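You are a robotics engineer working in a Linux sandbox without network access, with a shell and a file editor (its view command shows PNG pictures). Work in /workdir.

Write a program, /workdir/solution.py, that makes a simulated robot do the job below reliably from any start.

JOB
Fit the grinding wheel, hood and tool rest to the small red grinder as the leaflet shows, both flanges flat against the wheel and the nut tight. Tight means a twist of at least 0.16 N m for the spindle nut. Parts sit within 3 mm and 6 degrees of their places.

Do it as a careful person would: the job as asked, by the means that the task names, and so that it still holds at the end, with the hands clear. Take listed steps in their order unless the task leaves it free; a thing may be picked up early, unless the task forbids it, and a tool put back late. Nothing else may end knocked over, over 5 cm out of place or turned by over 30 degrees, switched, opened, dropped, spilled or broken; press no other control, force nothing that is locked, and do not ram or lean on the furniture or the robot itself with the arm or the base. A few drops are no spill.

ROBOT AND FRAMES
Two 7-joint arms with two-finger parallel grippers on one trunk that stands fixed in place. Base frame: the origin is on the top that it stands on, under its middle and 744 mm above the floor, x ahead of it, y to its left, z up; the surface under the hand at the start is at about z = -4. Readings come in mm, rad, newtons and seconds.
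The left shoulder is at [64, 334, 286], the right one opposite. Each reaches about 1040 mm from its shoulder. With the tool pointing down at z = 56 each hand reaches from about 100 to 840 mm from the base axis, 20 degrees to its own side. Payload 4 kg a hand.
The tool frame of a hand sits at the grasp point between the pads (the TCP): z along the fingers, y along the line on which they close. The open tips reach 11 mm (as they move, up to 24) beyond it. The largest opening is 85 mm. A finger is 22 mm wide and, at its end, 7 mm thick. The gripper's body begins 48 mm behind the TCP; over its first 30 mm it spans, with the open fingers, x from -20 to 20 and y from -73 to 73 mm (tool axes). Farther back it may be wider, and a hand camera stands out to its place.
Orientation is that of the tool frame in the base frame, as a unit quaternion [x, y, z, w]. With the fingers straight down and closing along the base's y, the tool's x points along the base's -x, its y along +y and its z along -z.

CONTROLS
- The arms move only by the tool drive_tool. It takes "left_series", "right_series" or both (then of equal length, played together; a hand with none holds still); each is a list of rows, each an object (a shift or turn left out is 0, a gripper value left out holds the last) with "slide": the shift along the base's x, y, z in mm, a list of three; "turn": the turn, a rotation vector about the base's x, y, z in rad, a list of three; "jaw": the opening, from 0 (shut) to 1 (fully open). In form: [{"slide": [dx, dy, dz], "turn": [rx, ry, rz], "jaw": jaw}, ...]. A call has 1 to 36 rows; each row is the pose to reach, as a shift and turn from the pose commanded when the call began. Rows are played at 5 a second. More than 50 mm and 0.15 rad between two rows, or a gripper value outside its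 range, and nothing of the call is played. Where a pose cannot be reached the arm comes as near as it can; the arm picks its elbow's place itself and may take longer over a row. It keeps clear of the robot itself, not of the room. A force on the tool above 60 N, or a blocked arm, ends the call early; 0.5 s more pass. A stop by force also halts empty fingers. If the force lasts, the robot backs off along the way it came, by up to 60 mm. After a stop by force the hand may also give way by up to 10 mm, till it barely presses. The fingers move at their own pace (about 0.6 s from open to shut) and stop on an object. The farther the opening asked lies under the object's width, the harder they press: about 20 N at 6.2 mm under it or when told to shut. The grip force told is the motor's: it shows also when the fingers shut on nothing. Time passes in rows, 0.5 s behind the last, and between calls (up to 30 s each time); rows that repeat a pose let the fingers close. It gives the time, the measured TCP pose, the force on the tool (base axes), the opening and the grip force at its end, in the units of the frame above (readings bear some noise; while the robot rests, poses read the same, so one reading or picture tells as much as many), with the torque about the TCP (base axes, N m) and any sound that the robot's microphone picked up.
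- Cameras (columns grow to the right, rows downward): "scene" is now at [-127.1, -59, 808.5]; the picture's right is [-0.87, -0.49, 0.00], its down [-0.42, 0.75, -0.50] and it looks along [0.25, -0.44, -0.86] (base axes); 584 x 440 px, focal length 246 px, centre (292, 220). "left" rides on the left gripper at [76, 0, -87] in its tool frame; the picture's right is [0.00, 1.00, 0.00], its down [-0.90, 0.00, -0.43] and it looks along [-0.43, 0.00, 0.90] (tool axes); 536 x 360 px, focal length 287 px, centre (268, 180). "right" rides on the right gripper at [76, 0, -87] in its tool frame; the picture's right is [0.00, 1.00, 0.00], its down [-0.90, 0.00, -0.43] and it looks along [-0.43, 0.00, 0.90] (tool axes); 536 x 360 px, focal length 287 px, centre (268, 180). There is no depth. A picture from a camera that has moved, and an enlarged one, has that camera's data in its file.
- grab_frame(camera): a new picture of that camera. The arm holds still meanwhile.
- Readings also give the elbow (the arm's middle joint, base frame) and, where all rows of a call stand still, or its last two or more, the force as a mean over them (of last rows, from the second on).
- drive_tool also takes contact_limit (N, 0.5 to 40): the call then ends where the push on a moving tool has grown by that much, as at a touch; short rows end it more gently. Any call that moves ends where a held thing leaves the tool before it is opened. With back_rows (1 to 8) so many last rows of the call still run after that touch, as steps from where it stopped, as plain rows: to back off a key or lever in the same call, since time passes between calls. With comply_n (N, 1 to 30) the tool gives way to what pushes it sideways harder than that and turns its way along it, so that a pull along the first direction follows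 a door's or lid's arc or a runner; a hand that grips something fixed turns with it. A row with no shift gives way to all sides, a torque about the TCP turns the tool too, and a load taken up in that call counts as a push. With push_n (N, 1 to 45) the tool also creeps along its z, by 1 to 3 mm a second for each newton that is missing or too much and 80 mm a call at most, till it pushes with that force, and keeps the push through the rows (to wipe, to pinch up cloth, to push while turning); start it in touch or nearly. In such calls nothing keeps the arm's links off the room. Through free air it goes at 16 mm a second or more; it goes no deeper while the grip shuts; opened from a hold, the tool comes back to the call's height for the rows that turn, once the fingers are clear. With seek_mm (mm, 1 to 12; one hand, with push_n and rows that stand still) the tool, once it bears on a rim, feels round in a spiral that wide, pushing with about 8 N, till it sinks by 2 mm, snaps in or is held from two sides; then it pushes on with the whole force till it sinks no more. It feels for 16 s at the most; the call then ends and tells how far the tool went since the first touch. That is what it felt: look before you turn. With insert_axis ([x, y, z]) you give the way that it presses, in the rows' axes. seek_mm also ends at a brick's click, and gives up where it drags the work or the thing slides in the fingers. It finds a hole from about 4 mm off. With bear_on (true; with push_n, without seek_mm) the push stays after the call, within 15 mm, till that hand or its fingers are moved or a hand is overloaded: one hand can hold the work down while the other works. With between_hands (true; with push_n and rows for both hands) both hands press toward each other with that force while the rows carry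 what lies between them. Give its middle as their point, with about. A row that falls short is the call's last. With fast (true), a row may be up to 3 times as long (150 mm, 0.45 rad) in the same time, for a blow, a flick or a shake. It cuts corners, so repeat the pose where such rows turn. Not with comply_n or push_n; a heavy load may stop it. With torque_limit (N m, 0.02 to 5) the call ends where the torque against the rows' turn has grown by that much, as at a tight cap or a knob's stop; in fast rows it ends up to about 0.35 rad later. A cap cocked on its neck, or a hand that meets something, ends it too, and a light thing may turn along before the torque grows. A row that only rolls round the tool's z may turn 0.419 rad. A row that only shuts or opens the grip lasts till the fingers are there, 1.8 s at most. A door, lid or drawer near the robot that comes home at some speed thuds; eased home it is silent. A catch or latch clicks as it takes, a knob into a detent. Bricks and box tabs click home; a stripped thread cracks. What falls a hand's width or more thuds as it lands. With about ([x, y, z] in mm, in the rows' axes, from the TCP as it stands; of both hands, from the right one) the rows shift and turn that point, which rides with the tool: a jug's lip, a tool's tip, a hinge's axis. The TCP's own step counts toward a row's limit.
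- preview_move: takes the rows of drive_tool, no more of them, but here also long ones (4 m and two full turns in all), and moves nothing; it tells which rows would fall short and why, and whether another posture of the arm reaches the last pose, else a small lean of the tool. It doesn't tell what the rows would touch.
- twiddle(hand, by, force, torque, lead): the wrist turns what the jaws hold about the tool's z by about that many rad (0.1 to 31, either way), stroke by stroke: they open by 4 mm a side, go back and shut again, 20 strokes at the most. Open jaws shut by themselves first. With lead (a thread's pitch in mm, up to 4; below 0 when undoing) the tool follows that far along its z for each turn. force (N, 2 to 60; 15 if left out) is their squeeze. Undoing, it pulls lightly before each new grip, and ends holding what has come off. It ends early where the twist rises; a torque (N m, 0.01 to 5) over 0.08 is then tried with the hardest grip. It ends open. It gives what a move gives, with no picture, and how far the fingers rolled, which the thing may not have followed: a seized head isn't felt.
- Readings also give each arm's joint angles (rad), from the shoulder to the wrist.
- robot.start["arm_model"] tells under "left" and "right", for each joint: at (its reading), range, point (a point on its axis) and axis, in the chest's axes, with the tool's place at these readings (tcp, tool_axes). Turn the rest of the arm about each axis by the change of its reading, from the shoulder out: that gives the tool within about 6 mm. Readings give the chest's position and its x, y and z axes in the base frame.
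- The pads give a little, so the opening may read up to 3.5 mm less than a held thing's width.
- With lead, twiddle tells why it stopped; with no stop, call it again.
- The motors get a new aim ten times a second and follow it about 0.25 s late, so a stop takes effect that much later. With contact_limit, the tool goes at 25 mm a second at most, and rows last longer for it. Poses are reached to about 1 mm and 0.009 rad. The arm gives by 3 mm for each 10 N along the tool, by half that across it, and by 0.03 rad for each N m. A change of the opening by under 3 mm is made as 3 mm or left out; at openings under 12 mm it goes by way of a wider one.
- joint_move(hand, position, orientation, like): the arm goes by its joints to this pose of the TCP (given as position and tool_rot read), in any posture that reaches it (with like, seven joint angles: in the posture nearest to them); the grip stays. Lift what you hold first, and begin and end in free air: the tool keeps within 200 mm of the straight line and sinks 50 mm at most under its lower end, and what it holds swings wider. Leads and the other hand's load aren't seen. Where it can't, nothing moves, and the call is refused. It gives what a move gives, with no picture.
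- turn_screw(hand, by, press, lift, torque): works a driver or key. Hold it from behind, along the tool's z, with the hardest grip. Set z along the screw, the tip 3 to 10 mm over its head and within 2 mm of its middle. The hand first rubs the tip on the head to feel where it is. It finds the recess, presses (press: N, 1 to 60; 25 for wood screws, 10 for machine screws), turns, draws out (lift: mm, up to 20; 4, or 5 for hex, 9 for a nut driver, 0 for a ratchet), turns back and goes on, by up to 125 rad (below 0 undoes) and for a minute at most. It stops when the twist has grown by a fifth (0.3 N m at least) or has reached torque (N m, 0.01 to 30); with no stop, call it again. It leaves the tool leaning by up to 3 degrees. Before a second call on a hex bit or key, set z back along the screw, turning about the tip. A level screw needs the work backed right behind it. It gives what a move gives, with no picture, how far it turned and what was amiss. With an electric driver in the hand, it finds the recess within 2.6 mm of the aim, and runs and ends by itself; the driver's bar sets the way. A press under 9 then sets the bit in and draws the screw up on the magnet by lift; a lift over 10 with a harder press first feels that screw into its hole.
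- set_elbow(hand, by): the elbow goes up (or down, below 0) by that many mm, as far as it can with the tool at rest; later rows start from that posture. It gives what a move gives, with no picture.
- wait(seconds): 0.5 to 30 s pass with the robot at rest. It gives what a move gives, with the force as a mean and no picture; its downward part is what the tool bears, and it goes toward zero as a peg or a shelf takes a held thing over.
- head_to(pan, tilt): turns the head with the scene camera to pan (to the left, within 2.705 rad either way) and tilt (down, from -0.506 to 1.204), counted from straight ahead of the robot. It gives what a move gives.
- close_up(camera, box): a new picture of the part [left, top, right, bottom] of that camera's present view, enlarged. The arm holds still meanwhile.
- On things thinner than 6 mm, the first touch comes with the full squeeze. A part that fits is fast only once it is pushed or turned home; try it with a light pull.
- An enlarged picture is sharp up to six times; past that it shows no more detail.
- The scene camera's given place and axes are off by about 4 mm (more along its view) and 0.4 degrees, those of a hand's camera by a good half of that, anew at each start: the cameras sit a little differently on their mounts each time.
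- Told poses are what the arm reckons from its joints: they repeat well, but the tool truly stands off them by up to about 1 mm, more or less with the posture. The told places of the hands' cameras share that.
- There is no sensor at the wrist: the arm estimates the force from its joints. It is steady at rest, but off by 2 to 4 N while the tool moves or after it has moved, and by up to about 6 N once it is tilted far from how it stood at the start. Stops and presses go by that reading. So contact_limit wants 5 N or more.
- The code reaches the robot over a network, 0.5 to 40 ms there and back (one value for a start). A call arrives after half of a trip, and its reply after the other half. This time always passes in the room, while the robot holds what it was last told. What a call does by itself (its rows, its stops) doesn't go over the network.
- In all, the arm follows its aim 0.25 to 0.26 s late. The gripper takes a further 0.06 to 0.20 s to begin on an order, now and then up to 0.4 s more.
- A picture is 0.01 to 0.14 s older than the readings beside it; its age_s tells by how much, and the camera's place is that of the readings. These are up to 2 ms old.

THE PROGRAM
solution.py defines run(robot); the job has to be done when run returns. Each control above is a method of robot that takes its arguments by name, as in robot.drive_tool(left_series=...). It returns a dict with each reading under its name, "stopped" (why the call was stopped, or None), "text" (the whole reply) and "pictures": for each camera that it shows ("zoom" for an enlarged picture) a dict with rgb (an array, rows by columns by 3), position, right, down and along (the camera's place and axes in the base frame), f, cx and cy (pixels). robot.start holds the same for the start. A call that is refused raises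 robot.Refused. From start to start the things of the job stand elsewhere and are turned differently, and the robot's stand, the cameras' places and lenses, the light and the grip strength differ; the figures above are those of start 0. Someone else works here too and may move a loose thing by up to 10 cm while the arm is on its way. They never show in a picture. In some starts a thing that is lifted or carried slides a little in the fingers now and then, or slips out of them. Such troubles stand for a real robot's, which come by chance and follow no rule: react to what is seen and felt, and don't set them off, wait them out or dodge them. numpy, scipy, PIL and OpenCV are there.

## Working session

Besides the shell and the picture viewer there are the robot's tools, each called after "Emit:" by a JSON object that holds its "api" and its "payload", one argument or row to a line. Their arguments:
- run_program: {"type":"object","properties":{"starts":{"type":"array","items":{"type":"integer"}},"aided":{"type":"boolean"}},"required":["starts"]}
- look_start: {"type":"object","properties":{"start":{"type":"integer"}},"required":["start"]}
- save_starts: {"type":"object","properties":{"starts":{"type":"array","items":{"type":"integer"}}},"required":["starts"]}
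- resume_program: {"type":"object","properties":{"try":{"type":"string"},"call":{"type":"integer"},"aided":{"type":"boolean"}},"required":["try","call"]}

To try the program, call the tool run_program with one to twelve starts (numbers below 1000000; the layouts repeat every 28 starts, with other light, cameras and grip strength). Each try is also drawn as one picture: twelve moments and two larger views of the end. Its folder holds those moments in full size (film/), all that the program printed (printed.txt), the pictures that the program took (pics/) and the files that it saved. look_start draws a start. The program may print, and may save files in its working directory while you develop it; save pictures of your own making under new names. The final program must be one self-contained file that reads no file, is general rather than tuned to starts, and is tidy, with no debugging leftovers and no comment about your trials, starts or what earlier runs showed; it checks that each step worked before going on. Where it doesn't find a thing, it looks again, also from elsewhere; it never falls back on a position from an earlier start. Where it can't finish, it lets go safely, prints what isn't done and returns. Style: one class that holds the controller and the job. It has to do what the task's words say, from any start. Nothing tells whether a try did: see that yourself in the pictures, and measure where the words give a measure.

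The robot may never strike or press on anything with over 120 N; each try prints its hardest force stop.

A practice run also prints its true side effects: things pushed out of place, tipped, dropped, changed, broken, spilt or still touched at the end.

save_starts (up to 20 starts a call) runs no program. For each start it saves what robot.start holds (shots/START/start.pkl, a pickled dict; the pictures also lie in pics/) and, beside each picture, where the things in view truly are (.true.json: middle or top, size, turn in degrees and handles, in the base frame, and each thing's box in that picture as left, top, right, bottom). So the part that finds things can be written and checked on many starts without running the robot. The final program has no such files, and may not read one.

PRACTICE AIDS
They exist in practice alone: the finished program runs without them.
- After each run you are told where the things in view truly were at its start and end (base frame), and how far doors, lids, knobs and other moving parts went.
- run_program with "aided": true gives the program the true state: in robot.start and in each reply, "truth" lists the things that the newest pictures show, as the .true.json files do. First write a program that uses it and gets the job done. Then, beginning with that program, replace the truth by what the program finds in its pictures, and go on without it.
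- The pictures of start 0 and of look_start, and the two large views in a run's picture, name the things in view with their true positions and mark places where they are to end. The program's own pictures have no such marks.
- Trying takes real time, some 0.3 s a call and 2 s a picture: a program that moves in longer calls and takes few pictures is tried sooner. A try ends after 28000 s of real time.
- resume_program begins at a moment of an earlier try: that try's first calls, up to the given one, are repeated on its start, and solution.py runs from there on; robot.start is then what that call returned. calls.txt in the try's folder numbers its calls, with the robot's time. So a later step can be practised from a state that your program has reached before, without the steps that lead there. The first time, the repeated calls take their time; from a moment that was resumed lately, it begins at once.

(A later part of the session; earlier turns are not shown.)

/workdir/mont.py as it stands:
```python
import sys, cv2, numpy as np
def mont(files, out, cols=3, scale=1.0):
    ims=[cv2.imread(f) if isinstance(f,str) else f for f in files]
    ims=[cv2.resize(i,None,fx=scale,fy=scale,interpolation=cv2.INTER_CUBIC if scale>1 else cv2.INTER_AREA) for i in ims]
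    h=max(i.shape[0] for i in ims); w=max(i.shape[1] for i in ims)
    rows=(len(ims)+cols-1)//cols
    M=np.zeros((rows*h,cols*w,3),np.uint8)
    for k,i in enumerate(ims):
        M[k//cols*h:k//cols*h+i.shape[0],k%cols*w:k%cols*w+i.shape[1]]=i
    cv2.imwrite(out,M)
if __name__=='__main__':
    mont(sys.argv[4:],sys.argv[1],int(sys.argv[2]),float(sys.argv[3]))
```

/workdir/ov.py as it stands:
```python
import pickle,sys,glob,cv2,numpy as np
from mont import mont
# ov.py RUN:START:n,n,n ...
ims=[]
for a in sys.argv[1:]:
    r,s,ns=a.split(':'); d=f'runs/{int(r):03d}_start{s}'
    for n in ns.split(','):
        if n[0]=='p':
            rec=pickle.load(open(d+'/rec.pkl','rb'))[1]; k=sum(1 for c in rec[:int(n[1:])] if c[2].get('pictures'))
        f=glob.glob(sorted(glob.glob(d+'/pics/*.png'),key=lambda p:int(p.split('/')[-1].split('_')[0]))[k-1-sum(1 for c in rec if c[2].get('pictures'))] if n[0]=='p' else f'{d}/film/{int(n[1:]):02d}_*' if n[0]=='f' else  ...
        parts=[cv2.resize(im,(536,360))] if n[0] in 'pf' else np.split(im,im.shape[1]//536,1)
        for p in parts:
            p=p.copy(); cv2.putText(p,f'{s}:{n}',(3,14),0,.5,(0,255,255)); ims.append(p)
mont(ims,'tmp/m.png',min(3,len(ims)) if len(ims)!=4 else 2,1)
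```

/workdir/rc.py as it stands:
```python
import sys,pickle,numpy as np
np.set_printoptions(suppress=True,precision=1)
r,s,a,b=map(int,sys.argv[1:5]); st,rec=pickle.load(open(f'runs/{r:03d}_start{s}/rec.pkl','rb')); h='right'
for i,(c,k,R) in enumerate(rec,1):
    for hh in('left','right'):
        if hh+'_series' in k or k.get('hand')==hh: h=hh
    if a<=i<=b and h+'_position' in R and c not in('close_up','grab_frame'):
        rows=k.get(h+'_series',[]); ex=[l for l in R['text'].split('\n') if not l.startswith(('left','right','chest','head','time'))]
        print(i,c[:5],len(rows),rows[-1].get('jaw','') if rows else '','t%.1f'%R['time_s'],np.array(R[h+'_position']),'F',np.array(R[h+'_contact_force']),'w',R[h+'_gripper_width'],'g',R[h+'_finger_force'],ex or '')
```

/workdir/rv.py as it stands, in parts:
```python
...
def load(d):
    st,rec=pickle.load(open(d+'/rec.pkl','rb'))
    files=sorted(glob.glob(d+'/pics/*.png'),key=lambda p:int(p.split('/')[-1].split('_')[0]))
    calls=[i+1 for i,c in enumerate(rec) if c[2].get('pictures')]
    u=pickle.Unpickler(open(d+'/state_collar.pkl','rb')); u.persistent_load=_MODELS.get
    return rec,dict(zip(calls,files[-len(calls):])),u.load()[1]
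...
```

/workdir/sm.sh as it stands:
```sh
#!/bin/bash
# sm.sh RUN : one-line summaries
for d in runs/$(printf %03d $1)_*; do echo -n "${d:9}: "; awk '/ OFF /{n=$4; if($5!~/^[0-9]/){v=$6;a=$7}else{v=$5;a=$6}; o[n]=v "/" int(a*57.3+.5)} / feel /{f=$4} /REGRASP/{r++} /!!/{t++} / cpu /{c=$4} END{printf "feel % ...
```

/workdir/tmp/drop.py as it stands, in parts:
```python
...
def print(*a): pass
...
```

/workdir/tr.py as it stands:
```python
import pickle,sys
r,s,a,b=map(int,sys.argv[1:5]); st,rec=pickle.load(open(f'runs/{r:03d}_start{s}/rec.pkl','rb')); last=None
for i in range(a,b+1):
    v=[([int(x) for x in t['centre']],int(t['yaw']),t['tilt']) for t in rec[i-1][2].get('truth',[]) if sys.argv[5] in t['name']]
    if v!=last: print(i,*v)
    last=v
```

Emit:
{"api": "run_program", "payload": {
  "starts": [36,37,38,39,40,42,28,35],
  "aided": true
}}

```text
start 36: the program ran to its end; ended at 1028 s after 575 calls; force stops 0; side effects: none; picture: runs/033_start36/film.png
truly, at the start (base frame, mm): wheel flange middle [264.0, -210.0, 24.0], turned 160.0 degrees; grinding wheel middle [199.0, -390.0, 61.0], turned -20.0 degrees; wheel flange middle [231.0, -301.0, 24.0], turned -20.0 degrees; tool rest middle [282.0, 304.0, 30.0], turned 147.0 degrees; wheel hood middle [256.0, 396.0, 61.0], turned -131.0 degrees; spindle nut middle [217.0, -340.0, 17.0], turned -20.0 degrees; leaflet middle [520.0, 21.0, 121.0], turned -87.0 degrees; wheel rack middle [237.0, -285.0, 7.0], turned -110.0 degrees
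truly, at the end (base frame, mm): spacer collar middle [219.0, 28.0, 88.0], turned -5.0 degrees; wheel flange middle [218.0, 17.0, 88.0], turned 175.0 degrees; grinding wheel middle [216.0, 4.0, 87.0], turned -5.0 degrees; wheel flange middle [215.0, -9.0, 88.0], turned -5.0 degrees; tool rest middle [277.0, 260.0, 10.0], turned -176.0 degrees; wheel hood middle [571.0, 437.0, 7.0], turned -168.0 degrees; spindle nut middle [214.0, -20.0, 88.0], turned 175.0 degrees; burnt clutch shoe middle [368.0, 531.0, 1.0], turned -88.0 degrees; burnt clutch shoe middle [375.0, 606.0, 1.0], turned -95.0 degrees; leaflet middle [520.0, 20.0, 121.0], turned -87.0 degrees; relined clutch shoe middle [382.0, 679.0, 1.0], turned -108.0 degrees; leaflet middle [594.0, 823.0, 121.0], turned -95.0 degrees
the hood has slipped
the hood has slipped
the hood has slipped
the hood has slipped
the hood is not where it should be
stopped in row 3 (left hand): the arm was blocked (forearm on something outside); the commanded pose is now the measured one
the hood cannot be fitted; not fitted: hood, tool rest
stopped in row 5 (left hand): the arm was blocked (forearm on something outside); the commanded pose is now the measured one

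start 37: the program ran to its end; ended at 568 s after 398 calls; force stops 0; side effects: none; picture: runs/033_start37/film.png
truly, at the start (base frame, mm): spacer collar middle [208.0, 0.0, 15.0], turned -28.0 degrees; wheel flange middle [189.0, -35.0, 27.0], turned 152.0 degrees; reducing bush middle [168.0, -75.0, 14.0], turned -28.0 degrees; grinding wheel middle [103.0, -200.0, 63.0], turned -28.0 degrees; wheel flange middle [145.0, -119.0, 27.0], turned -28.0 degrees; tool rest middle [566.0, 298.0, 23.0], turned 112.0 degrees; wheel hood middle [499.0, 482.0, 63.0], turned -159.0 degrees; spindle nut middle [127.0, -154.0, 20.0], turned -28.0 degrees; leaflet middle [547.0, 23.0, 118.0], turned -122.0 degrees
truly, at the end (base frame, mm): spacer collar middle [292.0, 135.0, 89.0], turned 139.0 degrees; grinding wheel middle [277.0, 117.0, 88.0], turned -41.0 degrees; wheel flange middle [141.0, -135.0, 20.0], turned -20.0 degrees; tool rest middle [566.0, 298.0, 23.0], turned 112.0 degrees; wheel hood middle [499.0, 482.0, 63.0], turned -159.0 degrees; spindle nut middle [126.0, -156.0, 21.0], turned -27.0 degrees
the outer flange has slipped
the outer flange has slipped
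joint_move was refused: it found no way there; nothing moved
joint_move was refused: it found no way there; nothing moved
joint_move was refused: it found no way there; nothing moved
joint_move was refused: it found no way there; nothing moved
joint_move was refused: it found no way there; nothing moved
joint_move was refused: it found no way there; nothing moved
joint_move was refused: it found no way there; nothing moved
joint_move was refused: it found no way there; nothing moved
the outer flange cannot be fitted; not fitted: outer flange, nut, hood, tool rest

start 38: the program ran to its end; ended at 1232 s after 695 calls; force stops 0; side effects: none; picture: runs/033_start38/film.png
truly, at the start (base frame, mm): spacer collar middle [311.0, -619.0, 19.0], turned -31.0 degrees; wheel flange middle [290.0, -654.0, 31.0], turned 149.0 degrees; reducing bush middle [267.0, -693.0, 17.0], turned -31.0 degrees; grinding wheel middle [195.0, -816.0, 67.0], turned -31.0 degrees; wheel flange middle [242.0, -736.0, 31.0], turned -31.0 degrees; tool rest middle [188.0, -97.0, 36.0], turned -151.0 degrees; wheel hood middle [180.0, -33.0, 67.0], turned -109.0 degrees; spindle nut middle [221.0, -771.0, 24.0], turned -31.0 degrees; burnt clutch shoe middle [363.0, 90.0, 8.0], turned -87.0 degrees; wheel rack middle [250.0, -722.0, 14.0], turned -121.0 degrees
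truly, at the end (base frame, mm): spacer collar middle [226.0, -415.0, 94.0], turned -4.0 degrees; wheel flange middle [225.0, -426.0, 94.0], turned 176.0 degrees; grinding wheel middle [224.0, -438.0, 93.0], turned -4.0 degrees; tool rest middle [146.0, -433.0, 70.0], turned -94.0 degrees; wheel hood middle [244.0, -440.0, 100.0], turned -94.0 degrees; spindle nut middle [223.0, -462.0, 94.0], turned 176.0 degrees; leaflet middle [496.0, -389.0, 121.0], turned -95.0 degrees; wheel rack middle [250.0, -722.0, 14.0], turned -121.0 degrees
the wheel has slipped
the nut has slipped
the nut has slipped
the tool rest is not where it should be
the fingers missed the tool rest
the tool rest has slipped

start 39: the program ran to its end; ended at 729 s after 504 calls; force stops 0; side effects: none; picture: runs/033_start39/film.png
truly, at the start (base frame, mm): wheel flange middle [230.0, -74.0, 24.0], turned 171.0 degrees; grinding wheel middle [201.0, -262.0, 61.0], turned -9.0 degrees; wheel flange middle [215.0, -169.0, 24.0], turned -9.0 degrees; tool rest middle [326.0, 397.0, 20.0], turned -29.0 degrees; wheel hood middle [184.0, 452.0, 61.0], turned -125.0 degrees; spindle nut middle [209.0, -209.0, 18.0], turned -9.0 degrees; leaflet middle [539.0, 83.0, 129.0], turned -93.0 degrees
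truly, at the end (base frame, mm): spacer collar middle [261.0, 65.0, 88.0], turned -4.0 degrees; grinding wheel middle [259.0, 41.0, 87.0], turned -4.0 degrees; wheel flange middle [258.0, 28.0, 88.0], turned -4.0 degrees; tool rest middle [181.0, 47.0, 64.0], turned -94.0 degrees; wheel hood middle [279.0, 40.0, 95.0], turned -94.0 degrees; spindle nut middle [257.0, 17.0, 88.0], turned -4.0 degrees; wheel rack middle [218.0, -152.0, 7.0], turned -99.0 degrees; leaflet middle [539.0, 83.0, 129.0], turned -93.0 degrees; peg holder middle [202.0, 375.0, 8.0], turned -125.0 degrees
the fingers do not get round the tool rest

start 40: the program ran to its end; ended at 771 s after 513 calls; force stops 0; side effects: none; picture: runs/033_start40/film.png
truly, at the start (base frame, mm): spacer collar middle [265.0, 46.0, 20.0], turned -24.0 degrees; wheel flange middle [248.0, 9.0, 32.0], turned 156.0 degrees; grinding wheel middle [170.0, -163.0, 69.0], turned -24.0 degrees; wheel flange middle [209.0, -78.0, 32.0], turned -24.0 degrees; tool rest middle [313.0, 488.0, 38.0], turned -124.0 degrees; wheel hood middle [190.0, 509.0, 69.0], turned -51.0 degrees; spindle nut middle [192.0, -115.0, 25.0], turned -24.0 degrees; leaflet middle [498.0, 151.0, 130.0], turned -93.0 degrees; wheel rack middle [216.0, -63.0, 15.0], turned -114.0 degrees; peg holder middle [269.0, 505.0, 16.0], turned -51.0 degrees
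truly, at the end (base frame, mm): spacer collar middle [199.0, 167.0, 95.0], turned 1.0 degrees; grinding wheel middle [200.0, 143.0, 94.0], turned 1.0 degrees; wheel flange middle [200.0, 130.0, 95.0], turned 1.0 degrees; tool rest middle [122.0, 141.0, 71.0], turned -89.0 degrees; wheel hood middle [220.0, 144.0, 102.0], turned -89.0 degrees; spindle nut middle [201.0, 119.0, 96.0], turned -179.0 degrees; leaflet middle [498.0, 151.0, 130.0], turned -93.0 degrees; wheel rack middle [216.0, -63.0, 15.0], turned -114.0 degrees

start 42: the program ran to its end; ended at 1466 s after 857 calls; force stops 0; side effects: none; picture: runs/033_start42/film.png
truly, at the start (base frame, mm): spacer collar middle [248.0, -303.0, 20.0], turned 15.0 degrees; wheel flange middle [259.0, -344.0, 32.0], turned -165.0 degrees; reducing bush middle [271.0, -389.0, 18.0], turned 15.0 degrees; grinding wheel middle [311.0, -533.0, 71.0], turned 15.0 degrees; wheel flange middle [285.0, -440.0, 32.0], turned 15.0 degrees; tool rest middle [342.0, 131.0, 28.0], turned 16.0 degrees; wheel hood middle [120.0, 192.0, 70.0], turned -67.0 degrees; spindle nut middle [296.0, -480.0, 25.0], turned 15.0 degrees; leaflet middle [510.0, -137.0, 139.0], turned -82.0 degrees; wheel rack middle [281.0, -423.0, 15.0], turned -75.0 degrees
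truly, at the end (base frame, mm): spacer collar middle [212.0, -155.0, 98.0], turned 1.0 degrees; wheel flange middle [213.0, -167.0, 98.0], turned -179.0 degrees; grinding wheel middle [213.0, -180.0, 97.0], turned 1.0 degrees; tool rest middle [342.0, 131.0, 28.0], turned 16.0 degrees; wheel hood middle [215.0, 114.0, 15.0], turned -104.0 degrees; spindle nut middle [213.0, -204.0, 98.0], turned 1.0 degrees; peg holder middle [198.0, 166.0, 16.0], turned -66.0 degrees
the collar has slipped
the bush has slipped
the wheel has slipped
the wheel is not where it should be
the outer flange is not where it should be
the nut turns no farther in the hardest grip, but its twist reads low
the hood has slipped
the hood is not to be found; not fitted: hood, tool rest

start 28: the program ran to its end; ended at 823 s after 543 calls; force stops 0; side effects: none; picture: runs/033_start28/film.png
truly, at the start (base frame, mm): spacer collar middle [135.0, -598.0, 16.0], turned -33.0 degrees; wheel flange middle [112.0, -633.0, 28.0], turned 147.0 degrees; reducing bush middle [88.0, -672.0, 15.0], turned -33.0 degrees; grinding wheel middle [9.0, -794.0, 66.0], turned -33.0 degrees; wheel flange middle [60.0, -714.0, 28.0], turned -33.0 degrees; tool rest middle [340.0, -304.0, 24.0], turned 15.0 degrees; wheel hood middle [125.0, -164.0, 65.0], turned -79.0 degrees; spindle nut middle [38.0, -749.0, 21.0], turned -33.0 degrees; leaflet middle [504.0, -497.0, 126.0], turned -100.0 degrees; burnt clutch shoe middle [369.0, 4.0, 6.0], turned -88.0 degrees; burnt clutch shoe middle [375.0, 79.0, 6.0], turned -95.0 degrees; relined clutch shoe middle [382.0, 152.0, 5.0], turned -108.0 degrees; relined clutch shoe middle [224.0, 15.0, 5.0], turned -99.0 degrees; relined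 clutch shoe middle [230.0, 89.0, 5.0], turned -90.0 degrees
truly, at the end (base frame, mm): spacer collar middle [221.0, -499.0, 92.0], turned -5.0 degrees; grinding wheel middle [219.0, -524.0, 92.0], turned -5.0 degrees; wheel flange middle [218.0, -536.0, 92.0], turned -5.0 degrees; tool rest middle [141.0, -517.0, 68.0], turned -95.0 degrees; wheel hood middle [239.0, -526.0, 99.0], turned -95.0 degrees; spindle nut middle [217.0, -548.0, 93.0], turned 175.0 degrees; leaflet middle [504.0, -497.0, 126.0], turned -100.0 degrees; wheel rack middle [69.0, -700.0, 11.0], turned -123.0 degrees; peg holder middle [194.0, -205.0, 12.0], turned -78.0 degrees
the nut has slipped
the nut has slipped
the nut has slipped

start 35: the program ran to its end; ended at 464 s after 322 calls; force stops 0; side effects: none; picture: runs/033_start35/film.png
truly, at the start (base frame, mm): spacer collar middle [186.0, 3.0, 20.0], turned 18.0 degrees; wheel flange middle [198.0, -36.0, 32.0], turned -162.0 degrees; reducing bush middle [212.0, -79.0, 18.0], turned 18.0 degrees; grinding wheel middle [256.0, -216.0, 69.0], turned 18.0 degrees; wheel flange middle [227.0, -127.0, 32.0], turned 18.0 degrees; tool rest middle [242.0, 381.0, 28.0], turned -167.0 degrees; wheel hood middle [305.0, 496.0, 68.0], turned -71.0 degrees; spindle nut middle [240.0, -166.0, 25.0], turned 18.0 degrees; leaflet middle [518.0, 66.0, 134.0], turned -87.0 degrees; peg holder middle [378.0, 466.0, 16.0], turned -71.0 degrees; wheel rack middle [222.0, -111.0, 15.0], turned -72.0 degrees
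truly, at the end (base frame, mm): spacer collar middle [241.0, 119.0, 95.0], turned 0.0 degrees; wheel flange middle [241.0, 108.0, 95.0], turned -180.0 degrees; reducing bush middle [241.0, 95.0, 95.0], turned 0.0 degrees; grinding wheel middle [241.0, 86.0, 93.0], turned 0.0 degrees; wheel flange middle [227.0, -127.0, 32.0], turned 18.0 degrees; tool rest middle [242.0, 381.0, 28.0], turned -167.0 degrees; wheel hood middle [305.0, 496.0, 68.0], turned -71.0 degrees; spindle nut middle [240.0, -165.0, 26.0], turned 18.0 degrees; leaflet middle [518.0, 66.0, 134.0], turned -87.0 degrees
the wheel is not where it should be
the wheel is not to be found; not fitted: wheel, outer flange, nut, hood, tool rest
```

```bash
cd /workdir && cat > sl.py <<'E'
import pickle,sys,glob,numpy as np,re
# sl.py 'runs/033*' : carries and slips
for d in sorted(glob.glob(sys.argv[1])):
    rec=pickle.load(open(d+'/rec.pkl','rb'))[1]; L=open(d+'/log.txt').read().split('\n'); out=[]
    for l in L:
        m=re.match(r'\s*(\d+)\s+\d+ !! (\S+) the (.*) has (slipped|swung)',l)
        if not m: continue
        n=int(m[1]); 
        while rec[n-1][0]!='drive_tool': n-=1
        c,k,R=rec[n-1]; h='left' if 'left_series' in k else 'right'
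        g=next(i for i in range(n-1,0,-1) if rec[i][0]=='drive_tool' and rec[i][1].get(h+'_series',[{}])[0].get('jaw')==0)
        prev=next(r[2] for r in rec[n-2::-1] if 'time_s' in r[2] and h+'_position' in r[2])
        print(d[5:],n,m[3],m[2],'dt %.1f'%(R['time_s']-rec[g][2]['time_s']),np.round(R[h+'_position']),'from',np.round(rec[g][2][h+'_position']),'w %.1f>%.1f'%(rec[g][2][h+'_gripper_width'],R[h+'_gripper_width']),'g%.0f'%rec[g][2][h+'_finger_force'],'F',np.round(R[h+'_contact_force']),'thud'*('thud' in R['text']))
E
python sl.py 'runs/03[13]*'; ./sm.sh 33 | grep -A1 start42
```

```text
031_start28 158 wheel travel dt 2.8 [   9. -794.  177.] from [   8. -793.  118.] w 15.6>0.0 g31 F [-1.  1. -2.] 
031_start28 236 nut travel dt 12.6 [ 178. -634.  149.] from [  37. -749.   36.] w 32.8>0.0 g30 F [-2. -0. -2.] thud
031_start30 187 outer flange take dt 1.7 [ 384. -420.   76.] from [ 382. -420.   42.] w 46.8>0.0 g32 F [ 0. -0.  1.] 
031_start31 505 tool rest measure_held dt 29.0 [ 160. -657.  150.] from [ 332. -414.   67.] w 31.7>31.7 g30 F [-0. -0. -2.] 
031_start33 486 tool rest travel dt 16.8 [ 224. -211.   91.] from [ 283. -319.   45.] w 11.6>0.0 g44 F [ 3. -1. -1.] 
031_start33 542 tool rest travel dt 4.4 [ 260. -242.  209.] from [ 260. -242.   22.] w 46.4>12.8 g45 F [ 1.  0. -2.] thud
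031_start33 543 tool rest travel dt 5.3 [ 260. -242.  209.] from [ 260. -242.   22.] w 46.4>0.0 g45 F [ 1.  0. -1.] 
031_start35 188 outer flange travel dt 8.1 [242.  34. 108.] from [ 231. -136.   45.] w 45.6>0.0 g42 F [1. 0. 0.] 
033_start28 205 nut take dt 1.5 [  38. -750.   68.] from [  37. -749.   36.] w 32.8>23.5 g31 F [ 0.  0. -1.] 
033_start28 206 nut travel dt 2.0 [  38. -750.   68.] from [  37. -749.   36.] w 32.8>0.0 g31 F [ 0.  0. -1.] 
033_start28 232 nut travel dt 3.6 [  89. -719.   78.] from [  37. -749.   38.] w 32.8>0.0 g31 F [-1. -0. -2.] 
033_start36 395 hood travel dt 4.6 [340. 294. 135.] from [304. 355.  78.] w 11.5>0.0 g34 F [-3.  1.  1.] 
033_start36 424 hood take dt 1.4 [219. 372.  75.] from [218. 372.  43.] w 17.0>0.0 g34 F [-2. -2. -0.] 
033_start36 472 hood travel dt 5.5 [466. 305. 200.] from [509. 342.  62.] w 11.5>0.0 g34 F [-2. -0. -1.] thud
033_start36 518 hood travel dt 16.7 [474. 399. 136.] from [581. 496.  35.] w 17.0>0.0 g34 F [-4.  2.  0.] 
033_start37 247 outer flange take dt 1.5 [ 140. -128.   73.] from [ 140. -128.   40.] w 45.1>36.1 g29 F [ 1. -0. -1.] 
033_start37 248 outer flange travel dt 1.9 [ 140. -128.   72.] from [ 140. -128.   40.] w 45.1>0.0 g29 F [ 0. -0. -1.] 
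033_start38 154 wheel take dt 1.8 [ 194. -816.  152.] from [ 194. -816.  120.] w 15.2>0.0 g31 F [-1. -1.  1.] 
033_start38 231 nut travel dt 14.3 [ 228. -504.  107.] from [ 221. -772.   38.] w 32.6>0.0 g31 F [ 0. -2.  0.] 
033_start38 256 nut take dt 1.4 [ 220. -504.   52.] from [ 220. -504.   21.] w 31.8>0.0 g31 F [ 1.  3. -0.] 
033_start38 620 tool rest travel dt 3.0 [275.  38. 143.] from [276.  38.  54.] w 30.7>0.0 g31 F [ 0.  2. -0.] 
033_start42 91 collar take dt 1.4 [ 248. -302.   71.] from [ 248. -302.   38.] w 22.8>0.0 g21 F [-0.  2.  0.] 
033_start42 164 bush travel dt 2.4 [ 272. -379.   70.] from [ 274. -378.   38.] w 20.4>18.8 g21 F [-1.  1.  1.] 
033_start42 224 wheel travel dt 9.9 [ 222. -237.  177.] from [ 309. -534.  123.] w 16.0>0.0 g21 F [-2. -2.  1.] 
033_start42 696 hood travel dt 5.2 [264. 109. 155.] from [180. 219.  86.] w 12.0>0.0 g21 F [-2. -1.  2.] thud
start42: feel -0.8 inn 0.9/0 nut 0.2/0 whe 3.4/0 bus 0.5/0 out 0.6/0 col 0.3/1 regr 0 tr 7 cpu 359
   n60 3:11 4:7 5:14 6:28 7:6 3:0 4:3 5:31 6:28 7:16
```

```bash
cd /workdir && python - <<'E'
import pickle,glob,numpy as np,re
R=[]
for d in sorted(glob.glob('runs/02[7-9]*')+glob.glob('runs/03*')):
    try: l=[l for l in open(d+'/log.txt') if 'TWISTS' in l][-1]
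    except Exception: continue
    n=int(l.split()[0]); tw=np.array([[int(x) for x in t.split(':')] for t in l.split()[3:]])
    rec=pickle.load(open(d+'/rec.pkl','rb'))[1]
    g=max(max(r[2].get('left_finger_force',0),r[2].get('right_finger_force',0)) for r in rec[n-8:n])
    k=20 if d.endswith('42') else 9
    R.append((g,tw[-k:,1].mean(),tw[-k:,1].std(),tw[-k:,1].max(),tw[:20,1].mean(),tw[:20,1].std(),d[5:]))
for r in sorted(R): print('g%.0f mean %.0f sd %.0f max %d | free %.0f sd %.0f %s'%r)
rec=pickle.load(open('runs/033_start42/rec.pkl','rb'))[1]
print([t for t in rec[680][2]['truth'] if 'nut' in t['name']])
E
```

```text
g21 mean 11 sd 10 max 31 | free 0 sd 3 033_start42
g26 mean 27 sd 11 max 46 | free 3 sd 12 033_start40
g27 mean 21 sd 14 max 47 | free 0 sd 3 030_start23
g28 mean 13 sd 12 max 26 | free 2 sd 10 031_start29
g28 mean 18 sd 12 max 33 | free -2 sd 3 029_start16
g29 mean 20 sd 18 max 40 | free -2 sd 6 031_start31
g30 mean 16 sd 18 max 37 | free -1 sd 3 030_start27
g31 mean 26 sd 15 max 50 | free -3 sd 4 033_start28
g31 mean 13 sd 16 max 43 | free -0 sd 5 033_start38
g32 mean 25 sd 22 max 75 | free 2 sd 10 030_start26
g32 mean 14 sd 18 max 38 | free 1 sd 6 031_start34
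g32 mean 21 sd 14 max 40 | free -2 sd 6 030_start22
g32 mean 25 sd 16 max 51 | free -0 sd 3 031_start30
g32 mean 20 sd 15 max 51 | free -1 sd 3 031_start32
g33 mean 21 sd 15 max 42 | free -1 sd 3 030_start21
g33 mean 33 sd 20 max 66 | free 1 sd 6 033_start39
g34 mean 23 sd 20 max 59 | free 5 sd 14 033_start36
g34 mean 14 sd 19 max 48 | free -1 sd 9 029_start19
g34 mean 27 sd 20 max 70 | free 0 sd 4 030_start24
g35 mean 19 sd 20 max 60 | free 4 sd 11 029_start17
g37 mean 24 sd 18 max 57 | free 3 sd 8 029_start18
g38 mean 30 sd 27 max 77 | free 1 sd 3 028_start13
g39 mean 22 sd 18 max 59 | free 2 sd 5 028_start14
g40 mean 30 sd 21 max 63 | free 6 sd 15 030_start25
g42 mean 34 sd 20 max 70 | free -0 sd 3 029_start15
g43 mean 28 sd 13 max 50 | free 3 sd 6 031_start35
g43 mean 38 sd 21 max 75 | free -2 sd 9 029_start20
g45 mean 47 sd 16 max 71 | free 6 sd 14 031_start33
[{'name': 'spindle nut', 'centre': [213.0, -204.0, 98.0], 'size': [34.0, 33.0, 13.0], 'yaw': 1.0, 'tilt': 90, 'foot_top_z': [79.0, 118.0]}]
```

```bash
cd /workdir && s(){ awk "/PLAN $2/{p=1} /PLAN $3/{p=0} p" runs/033_start$1/log.txt | grep -E "PLAN|!!|note|push|jm|$4" | sed 's/  */ /g; s/k0.9[0-9]*//' | cut -c1-165; }; echo 35; s 35 wheel xx 'sight_|held |second' | head -14; python tr.py 33 35 150 175 'grinding wheel' | tail -8; echo 37; s 37 outer xx 'zzz' | head -14; echo 42; s 42 hood xx 'second|close_' | head -14; echo 36; s 36 hood xx 'zzz' | tail -22
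```

```text
35
 150 206 PLAN wheel left final w15 c0.0 tips [ 0. 0. 28.6] z [ 0. -0. -1.] x [0. 1. 0.] tilts 0 0
 154 212 fit 51 sight_wheel share 0.70 116 [ 256.2 -214.9 67.8] y-72.1 t0.0  f651 score 0.70
 156 214 fit 52 sight_wheel share 0.75 108 [ 255.9 -215.1 67.8] y-72.1 t0.0  f463 score 0.75
 166 232 held wheel [ 0.5 -0.8 56.6] ERR [-0.3 0.8 0.8] true [240.0, 41.0, 90.0] yaw 1.0 tilt 91 G [239.7 126.8 94.9] y-89.3 t0.0 
 170 239 push True [ 8.3 -0.3 2.1] F [18.3 -1.1 -7.2] ERR [0.4 1.8 1.1] true [240.0, 84.0, 96.0] yaw 1.0 tilt 87
 175 244 fit 54 sight_wheel share 0.28 110 [241.5 86.7 94.8] y-90.1 t1.0  f478 score 0.28
 175 244 !! sight the wheel is not where it should be
 192 262 fit 61 second_look_wheel share 0.33 446 [241.7 83.4 92.6] y-88.1 t10.5  f463 min 0.43 ERR [ 0.7 -2.6 -0.4] true [241.0, 86.0, 93.0] yaw 0.0 tilt 104
 269 373 fit 102 second_look_wheel share 0.15 447 [329.1 470.4 60.7] y-159.0 t20.0  f460 min 0.21 ERR [ 88.1 384.4 -32.3] true [241.0, 86.0, 93.0] yaw 0.0 tilt 104
 278 392 jm left arrive [-118.6 -68.5 326.5] [-1.9 0.5 0. 1.2 -0.1 1.7 -0.4] [-2. 0.5 0. 1.2 -0.1 1.7 -0.4]
 290 411 jm left park [418.4 294.6 850.7] [-0.1 0. 0. 0.3 0. 1.8 0. ] [-0.6 -0. 0.5 0.3 0. 1.8 -0. ]
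 291 414 jm right use [314.5 -75.5 405.9] [ 0.8 0.1 -0. 1.4 -0. 1.6 -0. ] [ 0.8 0.1 -0. 1.4 0. 1.6 -0. ]
 296 422 fit 112 second_look_wheel share 0.21 385 [-439.9 68.2 76.6] y-91.5 t43.0  f463 min 0.30 ERR [-680.9 -17.8 -16.4] true [241.0, 86.0, 93.0] yaw 0.0 tilt 104
 298 426 !! call joint_move was refused: it found no way there; nothing moved
163 ([241, 42, 119], 1, 90)
164 ([240, 41, 90], 1, 91)
167 ([241, 50, 94], 1, 90)
168 ([240, 79, 95], 1, 90)
169 ([240, 84, 95], 1, 90)
170 ([240, 84, 96], 1, 87)
172 ([241, 85, 94], 1, 92)
173 ([241, 86, 93], 0, 104)
37
 237 347 PLAN outer flange left final w45 c1.0 tips [ 9.4 0. -7.8] z [-0.2 -0. -1. ] x [ 1. 0. -0.2] tilts 11 11
 247 360 !! take the outer flange has slipped
 248 360 !! travel the outer flange has slipped
 264 378 note outer flange [ 141.1 -133.4 23.3] y-119.1 t77.0  ERR [-0.3 0.8 1.1] true [141.0, -135.0, 20.0] yaw -20.0 tilt 158
 264 378 PLAN outer flange left REGRASP [315. -23.5 18.2] y45.0 t0.0 k1.000 w45 c2.1 tips [-8.1 0. -7.7] z [ 0.5 0. -0.9] x [-0.9 0. -0.5] tilts 41 32
 266 384 !! call joint_move was refused: it found no way there; nothing moved
 272 393 jm left arrive [141. -93.8 358.3] [-1.3 0. -0. 1.7 -0.1 1. 0.3] [-1.3 0. -0. 1.7 -0.1 1. 0.3]
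 281 403 note outer flange [ 140.6 -133.5 22.9] y-119.4 t87.6  ERR [-0.8 0.7 0.7] true [141.0, -135.0, 20.0] yaw -20.0 tilt 158
 281 403 PLAN outer flange left REGRASP [315. -23.5 18.2] y45.0 t0.0 k1.000 w45 c2.1 tips [-8.1 0. -7.7] z [ 0.5 0. -0.9] x [-0.9 0. -0.5] tilts 41 32
 283 410 !! call joint_move was refused: it found no way there; nothing moved
 289 419 jm left arrive [140.6 -93.9 358.3] [-1.3 0. 0. 1.7 -0.1 1. 0.3] [-1.2 0. -0.1 1.7 -0.1 1. 0.3]
 298 428 note outer flange [ 140.7 -133.7 23.4] y-119.3 t111.0  ERR [-0.7 0.6 1.2] true [141.0, -135.0, 20.0] yaw -20.0 tilt 158
 298 428 PLAN outer flange left REGRASP [315. -23.5 18.2] y45.0 t0.0 k1.000 w45 c2.1 tips [-8.1 0. -7.7] z [ 0.5 0. -0.9] x [-0.9 0. -0.5] tilts 41 32
 300 436 !! call joint_move was refused: it found no way there; nothing moved
42
 679 1009 PLAN hood right final w12 c0.4 tips [ 0. 88.2 -3. ] z [ 0. -0. -1.] x [0. 1. 0.] tilts 2 0
 683 1019 jm left park [326.4 87.6 850.6] [-0.7 0. 0. 0.3 0. 1.8 0. ] [-0.8 0. 0.1 0.3 -0. 1.8 0. ]
 684 1022 jm right use [ 389.1 -476.2 405.8] [-0.4 0.1 -0. 1.4 -0. 1.6 0. ] [-0.4 0.1 -0. 1.4 0. 1.6 -0. ]
 696 1040 !! travel the hood has slipped
 704 1047 fit 127 close_hood share 0.44 218 [196.8 137.9 64.7] y39.4 t116.5  f505 res 0.48 ERR [-2.1 4.6 49.8] true [215.0, 114.0, 15.0] yaw -104.0 tilt 90
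 705 1047 fit 128 close_hood share 0.75 226 [199.8 134.2 14.2] y-101.6 t85.3  f692 res 0.42 ERR [-0.7 -0.3 0.7] true [215.0, 114.0, 15.0] yaw -104.0 tilt 90
 710 1064 fit 129 close_hood share 0.27 136 [171.1 83. 172.3] y-167.8 t91.0  f545 res 0.19 ERR [-43.3 -40.3 134. ] true [215.0, 114.0, 15.0] yaw -104.0 tilt 90
 711 1064 fit 130 close_hood share 0.40 219 [224.7 66.7 23.3] y-94.7 t44.0  f591 res 0.56 ERR [ 19.6 -48.1 31.4] true [215.0, 114.0, 15.0] yaw -104.0 tilt 90
 712 1064 fit 131 close_hood share 0.28 119 [285.9 115.3 75.4] y149.2 t99.2  f721 res 0.26 ERR [63.7 -1.1 36.4] true [215.0, 114.0, 15.0] yaw -104.0 tilt 90
 713 1064 fit 132 close_hood share 0.29 120 [248.7 139.7 27.3] y114.6 t77.0  f748 res 0.27 ERR [14.5 29.8 -3.5] true [215.0, 114.0, 15.0] yaw -104.0 tilt 90
 714 1064 fit 133 close_hood share 0.40 103 [333.9 401.9 72.2] y99.8 t79.0  f983 res 0.44 ERR [ 98.7 300. 48.4] true [215.0, 114.0, 15.0] yaw -104.0 tilt 90
 715 1064 fit 134 close_hood share 0.45 200 [205.4 89.6 -5.3] y-81.8 t5.9  f677 res 0.55 ERR [ 12.3 -21.5 -8.3] true [215.0, 114.0, 15.0] yaw -104.0 tilt 90
 720 1094 fit 135 close_hood share 0.50 200 [218. 76.5 78.1] y-65.9 t89.9  f488 res 0.29 ERR [ 11.7 -33.2 39.9] true [215.0, 114.0, 15.0] yaw -104.0 tilt 90
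 720 1094 fit 136 second_look_hood share 0.29 411 [217.4 76.2 76.4] y-65.9 t87.7  f488 min 0.14 ERR [ 11.9 -33.1 38.6] true [215.0, 114.0, 15.0] yaw -104.0 tilt 90
36
 409 622 PLAN hood right REGRASP [145.9 -95.4 -19.3] y135.0 t44.0 k1.000 w20 c4.5 tips [-10.1 -16.4 59.2] z [ 0.9 -0.5 -0.1] x [0.5 0.8 0.2] tilts 21 65
 413 650 jm left park [377.8 160.3 850.6] [-0.5 0. 0. 0.3 0. 1.8 0. ] [-0.5 0. 0. 0.3 -0. 1.8 0. ]
 414 654 jm right use [ 419.8 -315.4 405.8] [ 0. 0.1 0. 1.4 -0. 1.6 0. ] [ 0.1 0.1 -0.1 1.4 0. 1.6 -0. ]
 424 668 !! take the hood has slipped
 437 690 note hood [277.1 386.7 -6.7] y-125.9 t67.3  ERR [ 0.6 0.6 -1.8] true [276.0, 364.0, 5.0] yaw -125.0 tilt 67
 437 690 PLAN hood left REGRASP [471.6 311.6 -19.3] y-45.0 t44.0 k1.000 w20 c4.5 tips [-10.1 -16.4 59.2] z [ 0.9 -0.5 -0.1] x [0.5 0.8 0.2] tilts 20 65
 441 716 jm right park [ 419.9 -315.4 850.6] [0. 0. 0. 0.3 0. 1.8 0. ] [-0. 0. 0. 0.3 0. 1.8 -0. ]
 442 720 jm left use [377.6 160.4 405.8] [-0.5 0.1 0. 1.4 -0. 1.6 -0. ] [-0.5 0.1 -0. 1.4 0. 1.6 0. ]
 460 752 PLAN hood left final w12 c0.9 tips [ 0. 83.9 1.3] z [ 0. -0.3 -1. ] x [ 0. 1. -0.3] tilts 29 15
 472 771 !! travel the hood has slipped
 486 796 note hood [355.5 294.8 7.2] y-43.2 t89.3  ERR [-0. 0.5 0.5] true [379.0, 288.0, 7.0] yaw -64.0 tilt 90
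 486 796 PLAN hood left REGRASP [580.2 433.6 7.1] y90.0 t90.0 k1.000 w12 c1.7 tips [ 11. 79.4 -24.1] z [1. 0. 0.] x [ 0. 0. -1.] tilts 1 0
 505 854 PLAN hood left REGRASP [551.2 436.3 -19.3] y-45.0 t44.0 k1.000 w20 c4.5 tips [-10.9 -17.4 59. ] z [ 0.7 -0.7 -0.2] x [0.7 0.7 0.2] tilts 45 54
 518 898 !! travel the hood has slipped
 532 922 note hood [704.1 348.3 6.9] y-100.2 t90.3  ERR [-0.5 1.2 -0. ] true [684.0, 360.0, 7.0] yaw 17.0 tilt 90
 532 922 PLAN hood left REGRASP [557.9 452.6 -19.3] y180.0 t44.0 k1.000 w12 c2.4 tips [ 0.7 79.4 -31.8] z [-0.7 0. -0.7] x [-0.7 0. 0.7] tilts 45 59
 550 977 PLAN hood left final w12 c0.9 tips [ 0. 83.9 1.3] z [ 0. -0.3 -1. ] x [ 0. 1. -0.3] tilts 29 15
 554 982 !! sight the hood is not where it should be
 567 1002 note hood [551.2 452.1 8. ] y-28.6 t90.4  ERR [-0.3 0.6 0.7] true [571.0, 437.0, 7.0] yaw -168.0 tilt 90
 567 1002 PLAN hood left REGRASP [585.6 362.3 -19.3] y135.0 t44.0 k1.000 w4 c4.0 tips [ -4.2 -19. 66.8] z [-0.9 -0.5 -0.1] x [-0.5 0.8 0.2] tilts 31 65
 569 1021 !! travel stopped in row 3 (left hand): the arm was blocked (forearm on something outside); the commanded pose is now the measured one
 572 1025 !! let_go stopped in row 5 (left hand): the arm was blocked (forearm on something outside); the commanded pose is now the measured one
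```

```bash
cd /workdir && python rc.py 33 35 166 174 | cut -c1-100; python rc.py 33 37 264 267 | cut -c1-200; python rc.py 33 36 568 575 | cut -c1-100; python tr.py 33 36 545 556 'wheel hood'; python - <<'E'
import pickle
for d,n in (('runs/033_start37',266),('runs/033_start36',569)):
    rec=pickle.load(open(d+'/rec.pkl','rb'))[1]
    print(rec[n-1][1]['left_series'][-1]); print([l for l in rec[n-1][2]['text'].split('\n') if not l.startswith(('right','chest','head'))])
E
python ov.py 33:42:128 33:35:54,61 33:37:p264 33:36:f11
```

```text
167 drive 1  t233.3 [239.4  50.2 151.7] F [ 1.3 -0.9 -4.1] w 15.2 g 42.2 
168 drive 10  t235.9 [239.   78.4 152.1] F [-0.6 -0.4 -4.3] w 15.2 g 42.3 
169 drive 5  t237.4 [238.9  84.6 152.6] F [ 1.6 -5.6 -4.7] w 15.2 g 42.5 
170 drive 6  t239.2 [238.9  87.6 153.7] F [ -0.9 -18.3  -7.2] w 15.2 g 43.4 
171 drive 1  t239.9 [238.6  87.5 153.6] F [ 0.1 -3.5 -4.3] w 15.2 g 43.0 
172 drive 1 0.2964705882352941 t240.9 [238.6  88.5 153.8] F [-0.3 -0.9  0.5] w 25.3 g 0.4 
173 drive 5  t242.4 [237.8  89.8 199. ] F [ 0.  -0.6  0.3] w 25.3 g 0.1 
174 drive 1 1.0 t243.8 [237.8  89.8 198.8] F [ 0.  -0.7  0.3] w 85.1 g 0.2 
265 drive 9  t383.2 [ 185.  -149.6  432.1] F [-0.4 -0.9 -1.5] w 84.7 g 0.0 
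266 drive 19 1.0 t383.9 [ 184.3 -149.5  432.2] F [ 1.3 -0.2  0. ] w 84.7 g 0.1 
267 drive 16  t384.6 [ 184.  -148.4  431.8] F [0.6 0.1 0.8] w 84.7 g 0.1 
568 drive 1  t1018.6 [641.9 375.2 180.6] F [-1.8 -0.8 -0.9] w 85.1 g 0.1 
569 drive 3 1.0 t1021.0 [635.6 435.2 145.7] F [ 0.  -1.1  0. ] w 85.1 g 0.0 ['the left forearm leant
570 drive 1  t1021.8 [635.7 435.1 145.8] F [ 0.1 -1.3 -0.2] w 85.1 g 0.0 ['hardest press of base, tr
571 drive 1 1.0 t1022.5 [635.7 435.1 145.8] F [ 0.2 -1.3 -0.2] w 85.1 g 0.1 ['hardest press of base,
572 drive 5  t1025.1 [635.3 423.  182.7] F [-2.2 -1.5 -0.1] w 85.1 g 0.0 ['the left forearm leant on
573 drive 1  t1025.8 [635.3 423.1 182.6] F [-1.9 -1.4 -0.2] w 85.1 g 0.1 ['hardest press of base, tr
574 drive 1 1.0 t1026.6 [635.3 423.1 182.5] F [-2.  -1.5 -0.3] w 85.1 g 0.0 ['hardest press of base,
575 drive 5  t1028.1 [650.1 408.3 222.4] F [-2.4 -0.2 -0.9] w 85.1 g 0.1 ['hardest press of base, tr
545 ([559, 443, 127], 180, 45)
546 ([559, 444, 32], 180, 45)
547 ([560, 444, 3], 180, 44)
548 ([560, 444, 2], 180, 44)
549 ([559, 444, 1], 180, 43)
550 ([568, 438, 8], 171, 86)
551 ([571, 437, 7], -168, 90)
{'slide': [-128.02505625562696, -14.05975784971551, 0.0], 'turn': [-0.1980794264260198, -0.9837642551605611, 1.886763190215054], 'jaw': 1.0}
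['time_s: 383.9', 'left_position: [184.3, -149.5, 432.2]', 'left_tool_rot: [0.803, -0.574, -0.148, 0.067]', 'left_contact_force: [1.3, -0.2, 0.0]', 'left_torque: [0.11, 0.4, -0.25]', 'left_gripper_width: 84.7', 'left_finger_force: 0.1', 'left_joint angles: [0.998, 0.667, -0.489, 0.609, -0.014, 2.044, -0.176]', 'left_elbow: [205.3, 116.9, 619.1]', 'left hand out of reach, approached as far as the arm can: row 1 (row 1: joint 6 at its end (1 is at the shoulder); short by 16.0 mm and 0.105 rad)', "left joints allow a turn about the tool's z of: [3.316, -2.967]"]
{'slide': [11.994141215621426, 70.43220595474389, -44.75655667012404], 'turn': [0.21316731564084512, 0.21532226201868626, -0.02535070405973845], 'jaw': 1.0}
['time_s: 1021.0', 'left_position: [635.6, 435.2, 145.7]', 'left_tool_rot: [0.892, -0.385, -0.218, -0.087]', 'left_contact_force: [0.0, -1.1, 0.0]', 'left_torque: [0.37, 0.01, -0.2]', 'left_gripper_width: 85.1', 'left_finger_force: 0.0', 'left_joint angles: [2.824, -1.229, 2.054, 0.747, 1.208, 1.943, 0.524]', 'left_elbow: [439.0, 439.0, 431.8]', "left joints allow a turn about the tool's z of: [2.443, -3.665]", 'the left forearm leant on something, up to 131 N', 'hardest press of base, trunk or arm so far: 130 N', 'stops so far: 1', 'stopped in row 3 (left hand): the arm was blocked (forearm on something outside); the commanded pose is now the measured one']
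```

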